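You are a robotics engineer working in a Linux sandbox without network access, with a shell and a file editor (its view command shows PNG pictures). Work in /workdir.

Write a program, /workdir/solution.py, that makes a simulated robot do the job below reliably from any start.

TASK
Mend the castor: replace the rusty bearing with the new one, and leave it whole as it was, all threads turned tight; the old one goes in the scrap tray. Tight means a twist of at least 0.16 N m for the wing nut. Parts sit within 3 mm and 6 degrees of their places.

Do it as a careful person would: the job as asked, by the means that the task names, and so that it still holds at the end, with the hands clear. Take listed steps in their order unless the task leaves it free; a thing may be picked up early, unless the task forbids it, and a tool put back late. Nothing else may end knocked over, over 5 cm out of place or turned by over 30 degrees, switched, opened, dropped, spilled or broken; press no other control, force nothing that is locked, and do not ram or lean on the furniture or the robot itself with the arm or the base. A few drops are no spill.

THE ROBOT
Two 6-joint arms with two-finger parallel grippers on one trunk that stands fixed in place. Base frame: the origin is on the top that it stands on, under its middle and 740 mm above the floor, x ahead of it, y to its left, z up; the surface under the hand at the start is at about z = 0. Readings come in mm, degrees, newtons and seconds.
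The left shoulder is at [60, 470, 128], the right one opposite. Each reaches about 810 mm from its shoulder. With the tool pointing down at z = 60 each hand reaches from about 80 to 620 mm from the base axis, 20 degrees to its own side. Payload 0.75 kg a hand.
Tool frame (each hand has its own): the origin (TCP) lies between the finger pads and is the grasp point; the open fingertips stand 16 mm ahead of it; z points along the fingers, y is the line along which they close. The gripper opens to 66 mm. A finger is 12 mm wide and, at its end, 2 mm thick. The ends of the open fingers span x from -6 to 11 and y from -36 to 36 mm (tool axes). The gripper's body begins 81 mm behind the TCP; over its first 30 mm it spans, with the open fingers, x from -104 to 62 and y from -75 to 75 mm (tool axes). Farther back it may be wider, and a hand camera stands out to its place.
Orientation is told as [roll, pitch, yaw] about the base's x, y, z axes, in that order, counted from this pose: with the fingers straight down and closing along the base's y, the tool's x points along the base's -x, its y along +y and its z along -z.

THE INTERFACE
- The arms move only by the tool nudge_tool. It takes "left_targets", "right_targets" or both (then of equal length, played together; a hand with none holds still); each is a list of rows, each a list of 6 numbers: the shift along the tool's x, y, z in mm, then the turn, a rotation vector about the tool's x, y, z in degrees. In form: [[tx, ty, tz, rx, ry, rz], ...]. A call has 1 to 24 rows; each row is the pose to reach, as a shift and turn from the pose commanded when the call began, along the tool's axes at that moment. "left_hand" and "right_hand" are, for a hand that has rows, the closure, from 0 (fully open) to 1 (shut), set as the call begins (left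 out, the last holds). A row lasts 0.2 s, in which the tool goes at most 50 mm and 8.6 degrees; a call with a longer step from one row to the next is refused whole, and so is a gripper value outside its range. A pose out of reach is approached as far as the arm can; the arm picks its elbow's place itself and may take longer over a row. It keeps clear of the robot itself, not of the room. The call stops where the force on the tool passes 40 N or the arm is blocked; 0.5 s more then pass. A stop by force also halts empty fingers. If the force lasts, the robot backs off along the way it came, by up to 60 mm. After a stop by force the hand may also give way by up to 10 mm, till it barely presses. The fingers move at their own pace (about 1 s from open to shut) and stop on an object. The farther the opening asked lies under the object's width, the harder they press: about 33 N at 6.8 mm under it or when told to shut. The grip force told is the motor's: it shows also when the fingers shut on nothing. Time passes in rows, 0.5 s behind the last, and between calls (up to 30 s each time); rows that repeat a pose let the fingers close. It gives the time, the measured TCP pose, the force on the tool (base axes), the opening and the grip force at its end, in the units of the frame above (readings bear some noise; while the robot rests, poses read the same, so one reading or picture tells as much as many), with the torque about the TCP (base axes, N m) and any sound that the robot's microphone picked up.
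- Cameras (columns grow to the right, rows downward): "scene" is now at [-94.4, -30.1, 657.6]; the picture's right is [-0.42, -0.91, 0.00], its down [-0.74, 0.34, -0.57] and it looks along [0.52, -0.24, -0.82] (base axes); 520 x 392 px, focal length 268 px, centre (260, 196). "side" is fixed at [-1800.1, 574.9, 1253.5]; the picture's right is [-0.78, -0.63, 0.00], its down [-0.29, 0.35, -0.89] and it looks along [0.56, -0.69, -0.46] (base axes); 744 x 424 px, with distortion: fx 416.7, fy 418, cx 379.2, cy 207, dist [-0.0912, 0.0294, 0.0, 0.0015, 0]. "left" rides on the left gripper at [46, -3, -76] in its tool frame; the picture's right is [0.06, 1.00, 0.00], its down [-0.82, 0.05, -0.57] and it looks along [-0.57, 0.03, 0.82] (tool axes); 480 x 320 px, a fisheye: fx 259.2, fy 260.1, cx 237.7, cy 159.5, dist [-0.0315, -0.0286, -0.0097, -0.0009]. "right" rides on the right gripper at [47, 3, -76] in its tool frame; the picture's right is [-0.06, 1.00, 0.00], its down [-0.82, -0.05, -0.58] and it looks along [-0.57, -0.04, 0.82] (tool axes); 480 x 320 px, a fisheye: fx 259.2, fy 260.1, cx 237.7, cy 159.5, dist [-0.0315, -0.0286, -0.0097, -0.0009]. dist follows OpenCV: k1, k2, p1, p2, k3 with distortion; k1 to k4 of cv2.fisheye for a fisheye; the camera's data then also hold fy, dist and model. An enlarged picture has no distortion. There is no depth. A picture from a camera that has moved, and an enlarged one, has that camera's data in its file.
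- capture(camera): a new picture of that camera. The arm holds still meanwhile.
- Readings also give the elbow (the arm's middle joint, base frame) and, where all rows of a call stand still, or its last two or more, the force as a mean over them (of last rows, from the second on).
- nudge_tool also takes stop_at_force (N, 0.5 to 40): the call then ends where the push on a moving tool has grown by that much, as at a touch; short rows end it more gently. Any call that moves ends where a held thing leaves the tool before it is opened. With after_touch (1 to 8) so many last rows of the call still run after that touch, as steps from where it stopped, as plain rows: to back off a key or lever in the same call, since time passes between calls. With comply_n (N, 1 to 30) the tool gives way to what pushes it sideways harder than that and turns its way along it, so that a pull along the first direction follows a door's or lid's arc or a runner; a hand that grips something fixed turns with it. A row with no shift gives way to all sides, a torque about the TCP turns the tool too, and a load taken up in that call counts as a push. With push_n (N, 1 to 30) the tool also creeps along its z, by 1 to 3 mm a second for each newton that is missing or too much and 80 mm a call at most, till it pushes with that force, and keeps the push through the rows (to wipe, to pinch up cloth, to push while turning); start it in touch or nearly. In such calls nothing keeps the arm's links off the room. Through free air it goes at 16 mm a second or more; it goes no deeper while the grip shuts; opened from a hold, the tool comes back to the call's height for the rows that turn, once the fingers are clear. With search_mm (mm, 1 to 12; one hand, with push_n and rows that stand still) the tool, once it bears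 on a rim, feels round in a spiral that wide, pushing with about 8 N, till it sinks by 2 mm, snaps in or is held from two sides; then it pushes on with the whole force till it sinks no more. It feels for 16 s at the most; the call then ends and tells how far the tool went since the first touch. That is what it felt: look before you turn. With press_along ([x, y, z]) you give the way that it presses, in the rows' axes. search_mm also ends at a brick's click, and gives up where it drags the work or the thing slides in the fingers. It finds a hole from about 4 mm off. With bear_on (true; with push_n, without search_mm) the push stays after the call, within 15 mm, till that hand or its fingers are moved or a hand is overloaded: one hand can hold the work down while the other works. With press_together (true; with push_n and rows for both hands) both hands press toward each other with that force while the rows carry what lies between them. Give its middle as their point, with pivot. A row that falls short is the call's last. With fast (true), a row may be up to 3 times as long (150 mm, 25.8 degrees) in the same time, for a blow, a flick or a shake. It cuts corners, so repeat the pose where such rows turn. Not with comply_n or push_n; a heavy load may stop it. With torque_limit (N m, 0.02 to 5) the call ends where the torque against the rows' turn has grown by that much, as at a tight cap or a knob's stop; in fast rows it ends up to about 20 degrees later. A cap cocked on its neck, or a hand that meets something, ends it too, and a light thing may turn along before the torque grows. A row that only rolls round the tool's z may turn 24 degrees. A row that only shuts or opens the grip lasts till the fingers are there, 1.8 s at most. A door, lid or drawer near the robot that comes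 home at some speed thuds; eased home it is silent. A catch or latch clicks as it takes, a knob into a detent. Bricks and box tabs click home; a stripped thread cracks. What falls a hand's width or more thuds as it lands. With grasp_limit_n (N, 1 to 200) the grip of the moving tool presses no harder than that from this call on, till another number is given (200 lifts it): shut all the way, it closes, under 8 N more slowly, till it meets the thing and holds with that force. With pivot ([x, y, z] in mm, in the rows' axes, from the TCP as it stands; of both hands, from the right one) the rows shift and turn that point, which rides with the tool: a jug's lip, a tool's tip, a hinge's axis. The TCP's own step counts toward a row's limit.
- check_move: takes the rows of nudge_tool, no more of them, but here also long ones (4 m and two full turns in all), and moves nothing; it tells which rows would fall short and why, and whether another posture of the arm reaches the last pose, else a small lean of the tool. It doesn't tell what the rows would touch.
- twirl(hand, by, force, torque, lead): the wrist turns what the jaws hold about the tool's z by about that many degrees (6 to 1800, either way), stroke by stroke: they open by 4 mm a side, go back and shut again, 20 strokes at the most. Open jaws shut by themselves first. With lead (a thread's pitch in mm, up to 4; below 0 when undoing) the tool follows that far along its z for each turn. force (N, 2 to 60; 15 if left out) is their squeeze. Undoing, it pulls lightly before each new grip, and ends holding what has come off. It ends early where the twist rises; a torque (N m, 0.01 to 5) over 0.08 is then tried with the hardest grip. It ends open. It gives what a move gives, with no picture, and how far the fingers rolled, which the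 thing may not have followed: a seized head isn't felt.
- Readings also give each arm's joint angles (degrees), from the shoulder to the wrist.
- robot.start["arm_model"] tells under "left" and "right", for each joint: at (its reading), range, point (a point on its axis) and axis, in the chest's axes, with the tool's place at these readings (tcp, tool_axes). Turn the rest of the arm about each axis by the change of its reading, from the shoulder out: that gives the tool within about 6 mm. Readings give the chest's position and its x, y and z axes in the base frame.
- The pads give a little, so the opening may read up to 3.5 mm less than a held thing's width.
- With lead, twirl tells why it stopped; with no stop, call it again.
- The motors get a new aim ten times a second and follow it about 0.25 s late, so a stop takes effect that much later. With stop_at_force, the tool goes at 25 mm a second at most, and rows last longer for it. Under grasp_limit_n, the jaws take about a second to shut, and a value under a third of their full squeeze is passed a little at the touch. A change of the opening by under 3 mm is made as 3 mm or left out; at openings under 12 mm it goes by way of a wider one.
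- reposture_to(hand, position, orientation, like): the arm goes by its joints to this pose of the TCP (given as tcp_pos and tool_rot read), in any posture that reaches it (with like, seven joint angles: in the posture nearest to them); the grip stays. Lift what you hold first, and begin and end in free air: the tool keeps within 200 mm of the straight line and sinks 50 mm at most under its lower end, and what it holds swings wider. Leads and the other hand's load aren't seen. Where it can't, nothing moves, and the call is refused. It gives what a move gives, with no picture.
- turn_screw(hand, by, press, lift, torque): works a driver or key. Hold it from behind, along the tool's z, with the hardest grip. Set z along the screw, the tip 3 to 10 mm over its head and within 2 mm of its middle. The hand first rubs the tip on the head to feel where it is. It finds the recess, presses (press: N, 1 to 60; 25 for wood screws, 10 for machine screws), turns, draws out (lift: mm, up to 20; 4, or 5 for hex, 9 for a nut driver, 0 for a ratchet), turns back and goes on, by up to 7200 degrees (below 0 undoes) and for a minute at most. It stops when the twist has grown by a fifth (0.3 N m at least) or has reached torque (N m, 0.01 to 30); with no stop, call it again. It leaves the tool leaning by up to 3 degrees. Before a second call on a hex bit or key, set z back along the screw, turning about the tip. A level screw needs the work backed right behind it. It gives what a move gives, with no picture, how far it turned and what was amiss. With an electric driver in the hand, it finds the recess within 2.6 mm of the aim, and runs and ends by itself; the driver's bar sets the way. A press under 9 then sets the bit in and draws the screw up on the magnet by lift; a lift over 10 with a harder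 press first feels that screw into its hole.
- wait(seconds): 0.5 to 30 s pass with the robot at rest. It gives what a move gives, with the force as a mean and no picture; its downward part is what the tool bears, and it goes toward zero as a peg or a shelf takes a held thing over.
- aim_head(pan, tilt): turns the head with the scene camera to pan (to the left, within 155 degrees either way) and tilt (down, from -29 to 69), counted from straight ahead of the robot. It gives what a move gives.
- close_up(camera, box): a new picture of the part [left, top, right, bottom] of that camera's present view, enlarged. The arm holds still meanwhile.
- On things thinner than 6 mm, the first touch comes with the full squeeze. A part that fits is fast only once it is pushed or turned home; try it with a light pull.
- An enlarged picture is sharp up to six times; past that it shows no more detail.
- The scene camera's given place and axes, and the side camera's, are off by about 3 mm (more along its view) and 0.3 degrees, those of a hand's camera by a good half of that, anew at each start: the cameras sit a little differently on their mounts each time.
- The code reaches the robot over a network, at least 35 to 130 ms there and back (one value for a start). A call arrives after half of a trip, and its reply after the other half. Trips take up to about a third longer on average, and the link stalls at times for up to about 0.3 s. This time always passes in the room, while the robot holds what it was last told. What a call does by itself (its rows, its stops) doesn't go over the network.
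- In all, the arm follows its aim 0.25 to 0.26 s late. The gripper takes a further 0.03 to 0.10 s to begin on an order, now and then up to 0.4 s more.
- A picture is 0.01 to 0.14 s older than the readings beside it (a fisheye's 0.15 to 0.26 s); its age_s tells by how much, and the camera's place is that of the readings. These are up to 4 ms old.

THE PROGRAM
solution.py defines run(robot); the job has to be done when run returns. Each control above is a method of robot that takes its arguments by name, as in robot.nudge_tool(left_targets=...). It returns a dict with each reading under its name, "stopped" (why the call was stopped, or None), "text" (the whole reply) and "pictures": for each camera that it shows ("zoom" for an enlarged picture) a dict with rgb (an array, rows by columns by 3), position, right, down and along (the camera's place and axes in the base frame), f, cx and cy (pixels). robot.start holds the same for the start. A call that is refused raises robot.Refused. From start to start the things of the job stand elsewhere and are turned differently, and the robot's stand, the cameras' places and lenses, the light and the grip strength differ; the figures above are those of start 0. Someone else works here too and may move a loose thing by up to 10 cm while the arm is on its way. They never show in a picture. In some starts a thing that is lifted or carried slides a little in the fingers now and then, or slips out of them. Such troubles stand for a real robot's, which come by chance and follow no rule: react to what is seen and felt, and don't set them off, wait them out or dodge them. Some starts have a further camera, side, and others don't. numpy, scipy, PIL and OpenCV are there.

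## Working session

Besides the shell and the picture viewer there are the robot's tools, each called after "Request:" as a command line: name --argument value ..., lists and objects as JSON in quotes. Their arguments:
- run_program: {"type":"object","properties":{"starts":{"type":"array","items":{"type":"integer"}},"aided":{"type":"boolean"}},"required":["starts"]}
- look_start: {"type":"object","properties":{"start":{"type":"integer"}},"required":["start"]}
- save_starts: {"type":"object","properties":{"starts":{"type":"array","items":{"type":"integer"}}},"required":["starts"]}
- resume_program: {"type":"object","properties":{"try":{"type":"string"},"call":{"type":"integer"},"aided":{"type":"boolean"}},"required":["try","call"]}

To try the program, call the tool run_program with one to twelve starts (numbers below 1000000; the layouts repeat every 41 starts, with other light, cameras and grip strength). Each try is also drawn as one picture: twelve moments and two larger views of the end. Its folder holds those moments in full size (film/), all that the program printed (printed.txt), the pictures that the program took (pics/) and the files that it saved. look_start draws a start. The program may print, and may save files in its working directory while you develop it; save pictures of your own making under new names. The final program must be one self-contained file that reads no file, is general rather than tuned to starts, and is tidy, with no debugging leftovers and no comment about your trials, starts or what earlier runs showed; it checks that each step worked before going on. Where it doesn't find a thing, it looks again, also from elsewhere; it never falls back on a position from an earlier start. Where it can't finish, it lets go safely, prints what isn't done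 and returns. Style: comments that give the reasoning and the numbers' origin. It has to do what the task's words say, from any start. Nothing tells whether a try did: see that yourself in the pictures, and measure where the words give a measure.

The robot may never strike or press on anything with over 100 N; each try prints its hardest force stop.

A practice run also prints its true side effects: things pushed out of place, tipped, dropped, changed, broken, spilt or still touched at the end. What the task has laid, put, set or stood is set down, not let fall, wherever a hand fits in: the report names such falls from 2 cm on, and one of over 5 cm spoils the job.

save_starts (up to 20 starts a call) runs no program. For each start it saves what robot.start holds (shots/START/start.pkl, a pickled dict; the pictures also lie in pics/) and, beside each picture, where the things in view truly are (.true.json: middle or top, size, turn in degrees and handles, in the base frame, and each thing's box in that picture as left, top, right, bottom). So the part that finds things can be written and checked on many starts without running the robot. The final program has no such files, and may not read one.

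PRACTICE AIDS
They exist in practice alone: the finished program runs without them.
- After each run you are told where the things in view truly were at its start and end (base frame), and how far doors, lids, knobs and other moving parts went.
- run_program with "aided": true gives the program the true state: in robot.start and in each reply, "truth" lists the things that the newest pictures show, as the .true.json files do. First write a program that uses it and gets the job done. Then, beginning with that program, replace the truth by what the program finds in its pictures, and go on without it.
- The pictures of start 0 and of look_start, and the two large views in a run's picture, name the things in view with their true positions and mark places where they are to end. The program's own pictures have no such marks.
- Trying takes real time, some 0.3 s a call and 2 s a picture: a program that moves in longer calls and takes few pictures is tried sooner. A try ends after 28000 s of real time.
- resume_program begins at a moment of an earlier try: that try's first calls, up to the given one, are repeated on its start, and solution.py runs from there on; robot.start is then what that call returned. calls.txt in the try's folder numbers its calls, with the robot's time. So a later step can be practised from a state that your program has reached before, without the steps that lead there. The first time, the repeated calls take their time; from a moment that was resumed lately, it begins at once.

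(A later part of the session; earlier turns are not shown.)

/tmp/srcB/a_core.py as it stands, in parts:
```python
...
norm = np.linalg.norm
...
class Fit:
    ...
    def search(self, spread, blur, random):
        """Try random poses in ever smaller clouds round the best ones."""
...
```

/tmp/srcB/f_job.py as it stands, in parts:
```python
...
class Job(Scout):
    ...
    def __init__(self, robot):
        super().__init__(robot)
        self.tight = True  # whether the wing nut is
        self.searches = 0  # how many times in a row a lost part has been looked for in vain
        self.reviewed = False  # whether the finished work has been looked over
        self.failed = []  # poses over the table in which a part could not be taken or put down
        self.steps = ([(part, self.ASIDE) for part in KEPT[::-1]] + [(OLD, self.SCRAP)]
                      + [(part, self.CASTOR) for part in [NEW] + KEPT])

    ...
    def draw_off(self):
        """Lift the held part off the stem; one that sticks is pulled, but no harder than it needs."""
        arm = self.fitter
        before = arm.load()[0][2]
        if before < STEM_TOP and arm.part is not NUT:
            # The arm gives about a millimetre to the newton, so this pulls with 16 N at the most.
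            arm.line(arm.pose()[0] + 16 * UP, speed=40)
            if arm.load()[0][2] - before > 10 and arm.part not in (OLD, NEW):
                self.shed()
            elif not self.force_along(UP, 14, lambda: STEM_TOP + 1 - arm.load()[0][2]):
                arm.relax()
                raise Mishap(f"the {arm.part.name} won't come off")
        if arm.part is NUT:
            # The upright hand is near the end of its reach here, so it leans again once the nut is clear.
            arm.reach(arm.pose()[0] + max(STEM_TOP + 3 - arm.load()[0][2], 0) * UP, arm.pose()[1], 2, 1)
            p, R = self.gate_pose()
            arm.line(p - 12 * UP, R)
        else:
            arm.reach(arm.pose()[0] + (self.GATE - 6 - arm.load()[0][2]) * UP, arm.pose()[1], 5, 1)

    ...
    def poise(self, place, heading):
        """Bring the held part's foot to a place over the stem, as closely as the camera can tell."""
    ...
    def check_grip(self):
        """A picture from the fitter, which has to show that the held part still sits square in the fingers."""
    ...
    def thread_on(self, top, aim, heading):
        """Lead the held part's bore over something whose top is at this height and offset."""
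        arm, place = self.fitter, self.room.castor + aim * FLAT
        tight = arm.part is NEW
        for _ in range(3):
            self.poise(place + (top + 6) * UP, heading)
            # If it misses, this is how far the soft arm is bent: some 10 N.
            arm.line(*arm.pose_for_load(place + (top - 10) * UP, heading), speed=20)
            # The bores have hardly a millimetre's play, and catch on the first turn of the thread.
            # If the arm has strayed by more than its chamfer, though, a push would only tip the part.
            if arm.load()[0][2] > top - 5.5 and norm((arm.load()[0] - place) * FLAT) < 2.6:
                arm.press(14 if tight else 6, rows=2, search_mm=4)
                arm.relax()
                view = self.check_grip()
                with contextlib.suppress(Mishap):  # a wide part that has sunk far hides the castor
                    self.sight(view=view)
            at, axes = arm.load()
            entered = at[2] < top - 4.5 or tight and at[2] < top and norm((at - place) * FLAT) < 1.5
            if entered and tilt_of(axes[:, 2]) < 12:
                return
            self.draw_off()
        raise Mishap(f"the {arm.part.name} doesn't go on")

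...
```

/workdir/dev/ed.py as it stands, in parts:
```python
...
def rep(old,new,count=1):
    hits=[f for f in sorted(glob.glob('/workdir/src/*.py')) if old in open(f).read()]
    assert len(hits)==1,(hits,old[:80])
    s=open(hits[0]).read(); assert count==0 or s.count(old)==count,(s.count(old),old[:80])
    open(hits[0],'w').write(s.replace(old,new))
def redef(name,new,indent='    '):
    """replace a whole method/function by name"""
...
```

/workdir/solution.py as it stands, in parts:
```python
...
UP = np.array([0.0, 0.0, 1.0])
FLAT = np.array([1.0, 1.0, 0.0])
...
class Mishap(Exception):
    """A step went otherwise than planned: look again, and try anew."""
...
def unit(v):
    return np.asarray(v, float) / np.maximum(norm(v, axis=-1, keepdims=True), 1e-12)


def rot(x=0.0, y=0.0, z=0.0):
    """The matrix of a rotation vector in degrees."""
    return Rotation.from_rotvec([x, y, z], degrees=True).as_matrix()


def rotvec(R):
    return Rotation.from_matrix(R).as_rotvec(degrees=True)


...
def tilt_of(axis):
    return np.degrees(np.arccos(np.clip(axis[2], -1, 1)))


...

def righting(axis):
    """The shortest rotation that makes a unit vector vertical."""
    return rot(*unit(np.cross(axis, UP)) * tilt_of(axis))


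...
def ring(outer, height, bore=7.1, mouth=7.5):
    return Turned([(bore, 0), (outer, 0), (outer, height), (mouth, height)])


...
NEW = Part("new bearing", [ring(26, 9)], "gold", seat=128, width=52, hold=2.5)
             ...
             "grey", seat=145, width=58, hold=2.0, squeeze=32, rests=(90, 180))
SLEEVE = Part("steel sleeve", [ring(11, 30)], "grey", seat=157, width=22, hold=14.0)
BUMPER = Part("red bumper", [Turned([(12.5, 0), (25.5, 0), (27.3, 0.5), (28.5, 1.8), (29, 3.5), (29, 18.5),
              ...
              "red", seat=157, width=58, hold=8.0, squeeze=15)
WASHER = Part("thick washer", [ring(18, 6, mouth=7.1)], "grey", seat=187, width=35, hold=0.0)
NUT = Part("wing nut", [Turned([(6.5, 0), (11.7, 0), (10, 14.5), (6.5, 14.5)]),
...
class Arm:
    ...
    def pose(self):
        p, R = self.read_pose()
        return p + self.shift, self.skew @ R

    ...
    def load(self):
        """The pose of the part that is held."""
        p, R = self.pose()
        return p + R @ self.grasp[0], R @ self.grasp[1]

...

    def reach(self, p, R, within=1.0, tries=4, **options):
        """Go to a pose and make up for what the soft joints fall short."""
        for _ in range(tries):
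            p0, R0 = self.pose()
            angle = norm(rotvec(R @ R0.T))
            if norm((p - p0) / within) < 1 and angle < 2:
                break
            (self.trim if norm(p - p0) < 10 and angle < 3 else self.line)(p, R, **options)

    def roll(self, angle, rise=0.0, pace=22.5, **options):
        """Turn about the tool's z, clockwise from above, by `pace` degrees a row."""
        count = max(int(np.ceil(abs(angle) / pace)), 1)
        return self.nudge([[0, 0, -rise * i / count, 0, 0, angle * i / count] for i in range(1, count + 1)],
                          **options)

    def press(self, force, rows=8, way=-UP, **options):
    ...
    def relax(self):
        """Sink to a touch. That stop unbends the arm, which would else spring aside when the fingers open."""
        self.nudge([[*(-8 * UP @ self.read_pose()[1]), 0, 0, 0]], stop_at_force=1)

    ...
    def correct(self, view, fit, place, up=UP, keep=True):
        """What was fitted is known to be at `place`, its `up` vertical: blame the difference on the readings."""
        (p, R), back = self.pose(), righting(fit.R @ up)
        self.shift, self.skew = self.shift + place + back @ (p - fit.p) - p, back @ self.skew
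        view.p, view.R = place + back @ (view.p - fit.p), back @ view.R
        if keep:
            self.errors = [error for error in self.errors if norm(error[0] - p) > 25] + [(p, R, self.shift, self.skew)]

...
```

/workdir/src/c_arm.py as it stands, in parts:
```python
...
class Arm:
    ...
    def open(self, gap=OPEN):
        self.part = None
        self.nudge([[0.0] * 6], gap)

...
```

```bash
cd /workdir; cat dev/ed.py; cat dev/mk.sh; cat dev/hooks.py | head -150
```

```text
import glob
def rep(old,new,count=1):
    hits=[f for f in sorted(glob.glob('/workdir/src/*.py')) if old in open(f).read()]
    assert len(hits)==1,(hits,old[:80])
    s=open(hits[0]).read(); assert count==0 or s.count(old)==count,(s.count(old),old[:80])
    open(hits[0],'w').write(s.replace(old,new))
def redef(name,new,indent='    '):
    """replace a whole method/function by name"""
    import re
    pat=re.compile(r'^(?:%s@\w+\n)?%sdef %s\(.*?(?=^%s(?:def |@|# -----|class )|^\S|\Z)'%(indent,indent,name,indent),re.S|re.M)
    hits=[(f,m) for f in sorted(glob.glob('/workdir/src/*.py')) for m in pat.finditer(open(f).read())]
    assert len(hits)==1,(name,[h[0] for h in hits])
    f,m=hits[0]; s=open(f).read(); tail=m.group(0)[len(m.group(0).rstrip('\n')):]
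    open(f,'w').write(s[:m.start()]+(new.strip('\n')+tail if new else '')+s[m.end():])
#!/bin/sh
# mk.sh [RUN CALL] [extra.py]
cd /workdir; cat src/*.py dev/hooks.py dev/full.py > solution.py
if [ -n "$2" ]; then echo "RESUME=('$1',$2)" >> solution.py; [ -n "$3" ] && cat dev/$3 >> solution.py; else echo "RESUME=None" >> solution.py; [ -n "$1" ] && cat dev/$1 >> solution.py; fi
python -c "import runpy; runpy.run_path('solution.py')['run']" && python -m pyflakes solution.py 2>/dev/null | head -5

import pickle,time,traceback,sys,glob,os
np.set_printoptions(precision=1,suppress=True,linewidth=170)
LOG=[]; TRUTH={}; NCALL=[0]; NOTES=[]
def note(*a): NOTES.append('[%d] '%NCALL[0]+' '.join(('%.2f'%x if isinstance(x,float) else str(x)) for x in a))
def callers(k=2,n=3):
    f=sys._getframe(k); o=[]
    while f and len(o)<n:
        if f.f_code.co_name[0] not in '<_' and f.f_code.co_name not in('look','picture','close_up','nudge','drive','play','find_pose','fit_on_stem'): o.append(f.f_code.co_name)
        f=f.f_back
    return '<'.join(o)
_call=Link.__call__
def _c(s,control,**k):
    o=_call(s,control,**k); NCALL[0]+=1
    for t in o.get('truth',[]): TRUTH[t['name']]=t
    if o.get('stopped'): note('STOP',o['stopped'])
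    for l in o.get('text','').split('\n'):
        if 'sound' in l.lower() or 'hear' in l.lower(): note('SOUND',l[:150])
    return o
Link.__call__=_c
_nudge=Arm.nudge
def _n(s,rows,gap=None,**k):
    try: return _nudge(s,rows,gap,**k)
    finally: note('   ',s.side[0],callers(2,2),len(rows),'tip',s.tip(),'F',s.reading('contact_force').round(0),'Tz',float(s.reading('ft_torque')[2]),'gap',s.gap(),'j7 %.0f'%s.reading('joint angles')[6],k.get('push_n',''))
Arm.nudge=_n
_pic=Link.picture
def _p(s,camera,box=None):
    v=_pic(s,camera,box)
    v.rec=dict(n=NCALL[0],camera=camera,rgb=cv2.imencode('.jpg',v.rgb,[1,96])[1],f=v.f,c=v.c,dist=v.dist,p0=v.p.copy(),R0=v.R.copy(),fits=[],tag=callers(2,2),hue=v.mat_hue,truth={k:dict(t) for k,t in TRUTH.items()},st={a:b for a,b in s.state.items() if a not in('arm_model','text','pictures','truth')})
    v.rec['i']=len(LOG); LOG.append(v.rec); return v
Link.picture=_p
_fit=Fit.__init__
FIRST=range(find_pose.__code__.co_firstlineno,find_pose.__code__.co_firstlineno+3)
def _f(s,view,shape,p,R,play,turn,pivot=(0,0,0)):
    _fit(s,view,shape,p,R,play,turn,pivot)
    part=[q for q in [OLD,NEW]+KEPT if q.shape is shape]; name=part[0].name if part else type(shape.solids[0][0] if hasattr(shape,'solids') else shape).__name__
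    t=TRUTH.get(name)
    if not(s.quality<.5 and (callers(2,1)=='identify' or sys._getframe(1).f_lineno not in FIRST)): note('  fit',view.rec['i'] if hasattr(view,'rec') else '',callers(2,2),name,'q',float(s.quality),'moved',s.moved,'p',s.p,'tilt %.1f'%tilt_of(s.R[:,2]),*(('yaw %.0f'%bearing_of(s.R[:,0]),) if name in('wing nut','Box') else ()),*(('TRUE',t['centre'],t['foot_top_z'][0],t['yaw'],t['tilt']) if t else ()))
    if hasattr(view,'rec'):
        view.rec.update(p=view.p.copy(),R=view.R.copy())
        view.rec['fits'].append(dict(name=name,p=s.p,R=s.R,p0=np.array(p,float),R0=R,vp=view.p.copy(),vR=view.R.copy(),quality=s.quality,moved=s.moved,pixels=getattr(s,'pixels',None),borne_out=getattr(s,'borne_out',None)))
Fit.__init__=_f
_cor=Arm.correct
def _k(s,view,fit,place,*a,**k): _cor(s,view,fit,place,*a,**k); note('  shift',s.side[0],s.shift,rotvec(s.skew))
Arm.correct=_k
_like=Scout.looks_like
def _l(view,part,fit):
    o=_like(view,part,fit); top=part.solids[0].outline[:,1].max(); P=fit.p+(circle(0.85*part.solids[0].outline[:,0].max(),36)+0.9*top*UP)@fit.R.T; P=P[view.shows(P)]
    if len(P): c=np.median(view.colour(P),0); note('  colour',view.camera,part.name,o,*map(float,c),'share',float(hue_is(view.colour(P),part.hue).mean()))
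    return o
Scout.looks_like=staticmethod(_l)
def tag(t): LOG[-1]['tag']=t
def save():
    pickle.dump(LOG,open('log.pkl','wb')); open('notes.txt','w').write('\n'.join(NOTES)+'\n')
```

```bash
cd /workdir; python - <<'E'
import glob,re,numpy as np
first=[];steps=[]
for f in sorted(glob.glob('runs/083*/notes.txt')):
    last={}
    for l in open(f):
        m=re.search(r'shift ([lr]) \[(.*?)\] \[(.*?)\]',l)
        if m:
            s=np.array(m.group(3).split(),float); a=m.group(1)
            if a not in last: first.append(np.linalg.norm(s))
            else: steps.append(np.linalg.norm(s-last[a]))
            last[a]=s
print(np.round(first,1)); print(np.round(np.sort(steps)[-25:],1),len(steps))
E
for d in runs/083*; do echo $d; grep -E "roll<turn_nut|<genexpr>|roll<stroke" $d/notes.txt | tail -0; grep -n "STOP" $d/notes.txt | tail -2; done; grep -B3 -A8 STOP runs/083_start340/notes.txt | tail -40
```

```text
[0.2 1.2 3.2 3.  3.1 2.1 2.6 0.3 2.2 2.  3.7 0.3 1.5 3.  1.2 1.4 1.4 0.7
 0.7 1.4 3.  1.7 1.2]
[2.7 2.7 2.9 2.9 3.  3.  3.  3.  3.  3.  3.1 3.1 3.1 3.2 3.3 3.4 3.5 3.5
 3.5 3.6 3.7 4.  4.1 6.8 8.6] 1372
runs/083_start330
1130:[738] STOP stopped in row 13 (left hand): the torque grew by the amount asked; the commanded pose is now the measured one
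1142:[745] STOP stopped in row 14 (left hand): the torque grew by the amount asked; the commanded pose is now the measured one
runs/083_start336
1064:[671] STOP stopped in row 12 (left hand): the torque grew by the amount asked; the commanded pose is now the measured one
1076:[678] STOP stopped in row 14 (left hand): the torque grew by the amount asked; the commanded pose is now the measured one
runs/083_start340
1032:[691] STOP stopped in row 13 (left hand): the torque grew by the amount asked; the commanded pose is now the measured one
1046:[698] STOP stopped in row 15 (left hand): the torque grew by the amount asked; the commanded pose is now the measured one
runs/083_start341
1078:[688] STOP stopped in row 13 (left hand): the torque grew by the amount asked; the commanded pose is now the measured one
1095:[696] STOP stopped in row 14 (left hand): the torque grew by the amount asked; the commanded pose is now the measured one
runs/083_start342
1224:[709] STOP stopped in row 9 (left hand): the torque grew by the amount asked; the commanded pose is now the measured one
1243:[716] STOP stopped in row 12 (left hand): the torque grew by the amount asked; the commanded pose is now the measured one
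runs/083_start343
1194:[762] STOP stopped in row 13 (left hand): the torque grew by the amount asked; the commanded pose is now the measured one
1209:[770] STOP stopped in row 12 (left hand): the torque grew by the amount asked; the commanded pose is now the measured one
runs/083_start344
1064:[675] STOP stopped in row 13 (left hand): the torque grew by the amount asked; the commanded pose is now the measured one
1076:[682] STOP stopped in row 14 (left hand): the torque grew by the amount asked; the commanded pose is now the measured one
runs/083_start345
1049:[689] STOP stopped in row 12 (right hand): the torque grew by the amount asked; the commanded pose is now the measured one
1061:[696] STOP stopped in row 14 (right hand): the torque grew by the amount asked; the commanded pose is now the measured one
runs/083_start346
1004:[641] STOP stopped in row 16 (left hand): the torque grew by the amount asked; the commanded pose is now the measured one
1016:[648] STOP stopped in row 12 (left hand): the torque grew by the amount asked; the commanded pose is now the measured one
runs/083_start347
1095:[678] STOP stopped in row 12 (left hand): the torque grew by the amount asked; the commanded pose is now the measured one
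1130:[686] STOP stopped in row 13 (left hand): the torque grew by the amount asked; the commanded pose is now the measured one
runs/083_start348
1086:[694] STOP stopped in row 12 (left hand): the torque grew by the amount asked; the commanded pose is now the measured one
1098:[701] STOP stopped in row 11 (left hand): the torque grew by the amount asked; the commanded pose is now the measured one
runs/083_start349
1053:[686] STOP stopped in row 13 (left hand): the torque grew by the amount asked; the commanded pose is now the measured one
1065:[693] STOP stopped in row 15 (left hand): the torque grew by the amount asked; the commanded pose is now the measured one
[566]   fit 99 sight<gauge Turned q 0.80 moved [-0.   0.  -0.1 -0.1 -0.  -0. ] p [296.2  20.   -0.1] tilt 0.1
--
[590]   shift l [-6.4 -2.   0.4] [-1.6  2.1  0. ]
[591]     l line<thread_on 7 tip [295.9  20.2 209.6] F [-7. 13. -1.] Tz -0.07 gap 22.00 j7 -1 
[592]     l press<put_on 5 tip [295.9  20.2 209.5] F [-7. 12. -0.] Tz -0.12 gap 22.00 j7 -1 3
[593] STOP stopped in row 1 (left hand): the force on the tool changed by as much as was asked; the commanded pose now lies on the row's line, as far along as the tool got
[593]     l relax<put_on 1 tip [295.8  20.2 209.6] F [ -9.  15. -11.] Tz 0.02 gap 22.00 j7 -1 
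[594]   fit 105 check_load<check_grip wing nut q 0.82 moved [ 0.2 -0.1  0.1  0.1 -0.7 -0.6] p [296.2  19.6 204.5] tilt 0.8 yaw 117 TRUE [300.0, 20.0, 216.0] 204.00 116.00 0
[595]     l open<let_go 1 tip [295.3  21.3 212.4] F [-9. 16. -8.] Tz -0.12 gap 65.90 j7 -1 
[596]   fit 106 sight<gauge Turned q 0.89 moved [-0.2  0.1  0.4 -0.1 -0.2  0. ] p [296.3  20.1   0.4] tilt 0.2
[596]   shift l [-6.  -2.1  0. ] [-1.5  2.3  0. ]
[596]   fit 106 gauge<let_go wing nut q 0.74 moved [-0.1 -0.2  0.9 -0.  -0.   0.4] p [295.9  20.  205.1] tilt 0.0 yaw 117 TRUE [300.0, 20.0, 216.0] 204.00 116.00 0
[596]   colour left wing nut True 0.18 0.15 4.30 share 0.86
[596] == STEP wing nut stem -> on the castor t 906 cpu 35
--
[688]     l trim<reach 4 tip [294.7  18.8 198.2] F [  5. -10.   5.] Tz -0.08 gap 65.70 j7 89 
[689]     l take<grip_nut 1 tip [295.3  18.5 197.8] F [ 2. -6.  1.] Tz -0.06 gap 22.20 j7 89 
[690]     l roll<turn_nut 23 tip [294.5  23.2 197.4] F [-2.  2. -0.] Tz 0.13 gap 21.30 j7 1 
[691] STOP stopped in row 13 (left hand): the torque grew by the amount asked; the commanded pose is now the measured one
[691]     l roll<turn_nut 23 tip [297.8  24.3 197.3] F [-1.  2.  0.] Tz 0.05 gap 21.90 j7 -41 
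[692]     l open<leave_nut 1 tip [297.   24.2 197.2] F [-1.  0.  0.] Tz 0.03 gap 65.50 j7 -41 
[693]     l roll<leave_nut 6 tip [293.4  17.8 197.9] F [ 4. -6.  4.] Tz -0.14 gap 65.50 j7 87 
[694]   fit 119 sight<gauge Turned q 0.52 moved [1.8 0.  0.1 0.2 0.2 0. ] p [297.4  20.7   0.1] tilt 0.2
[694]   fit 119 sight<gauge Turned q 0.69 moved [ 1.6 -0.3 -0.2  0.8 -0.5  0. ] p [299.1  22.   -0.2] tilt 0.9
[694]   fit 119 sight<gauge Turned q 0.69 moved [ 0.   0.  -0.   0.1 -0.1  0. ] p [299.3  22.4  -0.2] tilt 1.0
[694]   shift l [-7.6 -0.9  0.1] [-2.3  2.2  0. ]
[694]   fit 119 gauge<leave_nut wing nut q 0.76 moved [ 0.1 -0.2  0.5  0.  -0.  16.8] p [296.1  20.  193.8] tilt 0.0 yaw 119 TRUE [300.0, 20.0, 206.0] 194.00 114.00 0
--
[695]     l roll<grip_nut 4 tip [293.4  24.7 198.2] F [-1.  3. -1.] Tz 0.14 gap 65.50 j7 2 
[696]     l trim<reach 4 tip [295.6  21.3 199.1] F [ 1. -1.  1.] Tz 0.11 gap 65.50 j7 1 
[697]     l take<grip_nut 1 tip [294.7  21.4 199. ] F [ 0.  1. -0.] Tz -0.11 gap 22.00 j7 1 
[698] STOP stopped in row 15 (left hand): the torque grew by the amount asked; the commanded pose is now the measured one
[698]     l roll<turn_nut 23 tip [295.9  21.2 199.4] F [-1.  1. -1.] Tz 0.17 gap 22.40 j7 -49 
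[699]     l open<leave_nut 1 tip [296.8  20.9 199.1] F [ 4. -6.  3.] Tz -0.05 gap 65.70 j7 -49 
[700]     l roll<leave_nut 7 tip [291.4  16.6 199.6] F [-5. 10. -5.] Tz -0.10 gap 65.70 j7 87 
[701]   fit 120 sight<gauge Turned q 0.69 moved [-1.1  1.3  0.3  0.1  0.1  0. ] p [294.6  21.8   0.3] tilt 0.2
[701]   shift l [-6.7 -2.  -0.2] [-2.4  2.1  0. ]
[701]   fit 120 gauge<leave_nut wing nut q 0.77 moved [ 0.2 -0.2  0.7  0.   0.  25.4] p [296.2  20.  194.1] tilt 0.0 yaw 119 TRUE [300.0, 20.0, 206.0] 194.00 114.00 0
[701]   fit 120 gauge<leave_nut wing nut q 0.77 moved [ 0.2 -0.3  0.6  0.  -0.   0.8] p [296.2  19.9 194. ] tilt 0.0 yaw 119 TRUE [300.0, 20.0, 206.0] 194.00 114.00 0
[701]   colour left wing nut True 0.18 0.14 4.35 share 1.00
```

```bash
cd /workdir; ls runs/083_start340; tail -5 runs/083_start340/calls.txt | cut -c1-300; cat runs/083_start340/printed.txt | tail; for d in runs/083*; do grep -A1 "torque grew" $d/notes.txt | grep turn_nut | tail -2 | awk '{for(i=1;i<=NF;i++) if($i=="Tz") printf "%s ", $(i+1)}'; echo; done
```

```text
calls.txt
ck.pkl
film
film.png
log.pkl
notes.txt
pics
printed.txt
solution.py
704 1093.3 s nudge_tool
705 1094.4 s aim_head
706 1094.4 s capture
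707 1094.5 s close_up
708 1094.7 s close_up
The castor is mended, and the rusty bearing lies in the scrap tray.
left [] calls 708 pics 124 real 1019 cpu 43
-0.13 0.31 
0.07 0.19 
0.05 0.17 
-0.20 0.30 
0.47 -0.08 
0.24 -0.21 
-0.14 -0.11 
-0.14 -0.08 
0.23 -0.12 
0.02 -0.13 
-0.16 -0.08 
-0.16 0.24 
```

```bash
cd /workdir; python - <<'E'
import glob,re,numpy as np
for f in sorted(glob.glob('runs/08[013]*/notes.txt')):
    seq=[]
    for l in open(f):
        m=re.match(r'\[(\d+)\]\s+([lr]) (\S+) (\d+) tip \[(.*?)\] F \[(.*?)\]',l)
        if m: seq.append((int(m.group(1)),m.group(2),m.group(3),np.array(m.group(5).split(),float),np.array(m.group(6).split(),float)))
    for a,b,c in zip(seq,seq[1:],seq[2:]):
        if b[2]==c[2]=='line<reach' and c[0]==b[0]+1 and a[1]==b[1]==c[1]:
            d1,d2=np.linalg.norm(b[3]-a[3]),np.linalg.norm(c[3]-b[3])
            if d1<d2*0.9 or np.linalg.norm(b[4])>22: print(f[5:18],b[0],a[2],'%.1f %.1f'%(d1,d2),b[3],c[3],b[4],c[4])
E
```

```text
080_start225/ 596 open<pick_up 6.4 8.8 [ 383.5 -155.8   16. ] [ 383.3 -155.5   24.8] [ 11. -21.  -2.] [ 1. -4. -4.]
080_start225/ 995 trim<reach 2.6 24.8 [229.1  86.2  32.5] [229.1  82.3   8. ] [-2.  1. -6.] [-2. -3.  4.]
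081_start237/ 263 line<move_on_stem 5.1 9.1 [404.7  69.4 134.3] [402.6  70.8 143. ] [  9. -13.   1.] [ 1. -4. -4.]
081_start238/ 218 swing<travel 2.0 11.9 [349.9 -22.3 235. ] [349.4 -26.7 246. ] [5. 9. 2.] [10. 16.  7.]
083_start336/ 434 trim<reach 2.6 1.0 [336.8 305.4  29. ] [337.6 305.1  28.5] [-17.   7.  31.] [ 1. -1.  1.]
083_start345/ 510 line<draw_off 35.7 47.6 [346.9 -32.3 245.1] [347.3 -32.9 197.5] [ -8. -13.  -8.] [ 9. 15.  3.]
```

```bash
cd /workdir/dev; cat > /tmp/e.py <<'E'
from ed import *
rep('''def righting(axis):
    """The shortest rotation that makes a unit vector vertical."""
    return rot(*unit(np.cross(axis, UP)) * tilt_of(axis))
''','''def righting(axis, most=180):
    """The shortest rotation that makes a unit vector vertical, or the first so many degrees of it."""
    return rot(*unit(np.cross(axis, UP)) * min(tilt_of(axis), most))
''')
rep('''        (p, R), back = self.pose(), righting(fit.R @ up)
''','''        # Between two looks their error changes by under 4 degrees; the fit of a small part may seem to say more.
        (p, R), back = self.pose(), righting(fit.R @ up, most=4)
''')
redef('reach','''
    def reach(self, p, R, within=1.0, tries=4, **options):
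        """Go to a pose and make up for what the soft joints fall short."""
        before = np.inf
        for _ in range(tries):
            p0, R0 = self.pose()
            miss, angle = norm(p - p0), norm(rotvec(R @ R0.T))
            if norm((p - p0) / within) < 1 and angle < 2:
                break
            # Where most of the way is still to go, to ask for it again would only double the push on an obstacle.
            if miss > max(0.6 * before, 12):
                raise Mishap("the hand is blocked")
            (self.trim if miss < 10 and angle < 3 else self.line)(p, R, **options)
            before = miss if miss > 12 else np.inf
''')
rep('''        self.failed = []  # poses over the table in which a part could not be taken or put down
''','''        self.failed = []  # poses over the table in which a part could not be taken or put down
        self.aims = {}  # for parts that have missed the stem, how far to aim off next time
''')
rep('''        arm, place = self.fitter, self.room.castor + aim * FLAT
        tight = arm.part is NEW
        for _ in range(3):
            self.poise(place + (top + 6) * UP, heading)
''','''        arm, part = self.fitter, self.fitter.part
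        tight = part is NEW
        for _ in range(3):
            place = self.room.castor + aim * FLAT + self.aims.get(part, 0)
            self.poise(place + (top + 6) * UP, heading)
''')
rep('''                arm.relax()
                view = self.check_grip()
                with contextlib''','''                arm.relax()
                try:
                    view = self.check_grip()
                finally:
                    # If the push has tipped the part, the stem is under the side that rose: 1 mm more that way.
                    axis = arm.load()[1][:, 2]
                    if tilt_of(axis) > 12:
                        self.aims[part] = -unit(axis * FLAT)
                with contextlib''')
rep('''        raise Mishap(f"the {arm.part.name} doesn't go on")''','''        raise Mishap(f"the {part.name} doesn't go on")''')
rep('[ring(11, 30)]','[ring(10.75, 30)]')
rep('[ring(18, 6, mouth=7.1)]','[ring(17.7, 6, mouth=7.1)]')
E
PYTHONPATH=$PYTHONPATH:. python /tmp/e.py; cd /workdir; grep -n "def thread_on" -A32 src/f_job.py; cat src/*.py > solution.py; python /tmp/lint.py; awk 'length>120' solution.py | wc -l; cp -r src dev/src_bak10
```

```text
501:    def thread_on(self, top, aim, heading):
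502-        """Lead the held part's bore over something whose top is at this height and offset."""
503-        arm, part = self.fitter, self.fitter.part
504-        tight = part is NEW
505-        for _ in range(3):
506-            place = self.room.castor + aim * FLAT + self.aims.get(part, 0)
507-            self.poise(place + (top + 6) * UP, heading)
508-            # If it misses, this is how far the soft arm is bent: some 10 N.
509-            arm.line(*arm.pose_for_load(place + (top - 10) * UP, heading), speed=20)
510-            # The bores have hardly a millimetre's play, and catch on the first turn of the thread.
511-            # If the arm has strayed by more than its chamfer, though, a push would only tip the part.
512-            if arm.load()[0][2] > top - 5.5 and norm((arm.load()[0] - place) * FLAT) < 2.6:
513-                arm.press(14 if tight else 6, rows=2, search_mm=4)
514-                arm.relax()
515-                try:
516-                    view = self.check_grip()
517-                finally:
518-                    # If the push has tipped the part, the stem is under the side that rose: 1 mm more that way.
519-                    axis = arm.load()[1][:, 2]
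520-                    if tilt_of(axis) > 12:
521-                        self.aims[part] = -unit(axis * FLAT)
522-                with contextlib.suppress(Mishap):  # a wide part that has sunk far hides the castor
523-                    self.sight(view=view)
524-            at, axes = arm.load()
525-            entered = at[2] < top - 4.5 or tight and at[2] < top and norm((at - place) * FLAT) < 1.5
526-            if entered and tilt_of(axes[:, 2]) < 12:
527-                return
528-            self.draw_off()
529-        raise Mishap(f"the {part.name} doesn't go on")
530-
531-    def put_on(self):
532-        arm, room = self.fitter, self.room
533-        part, heading = arm.part, arm.heading(room.castor)
never used run
never used __call__
never used run
attrs never read set()
blank runs []
0
```

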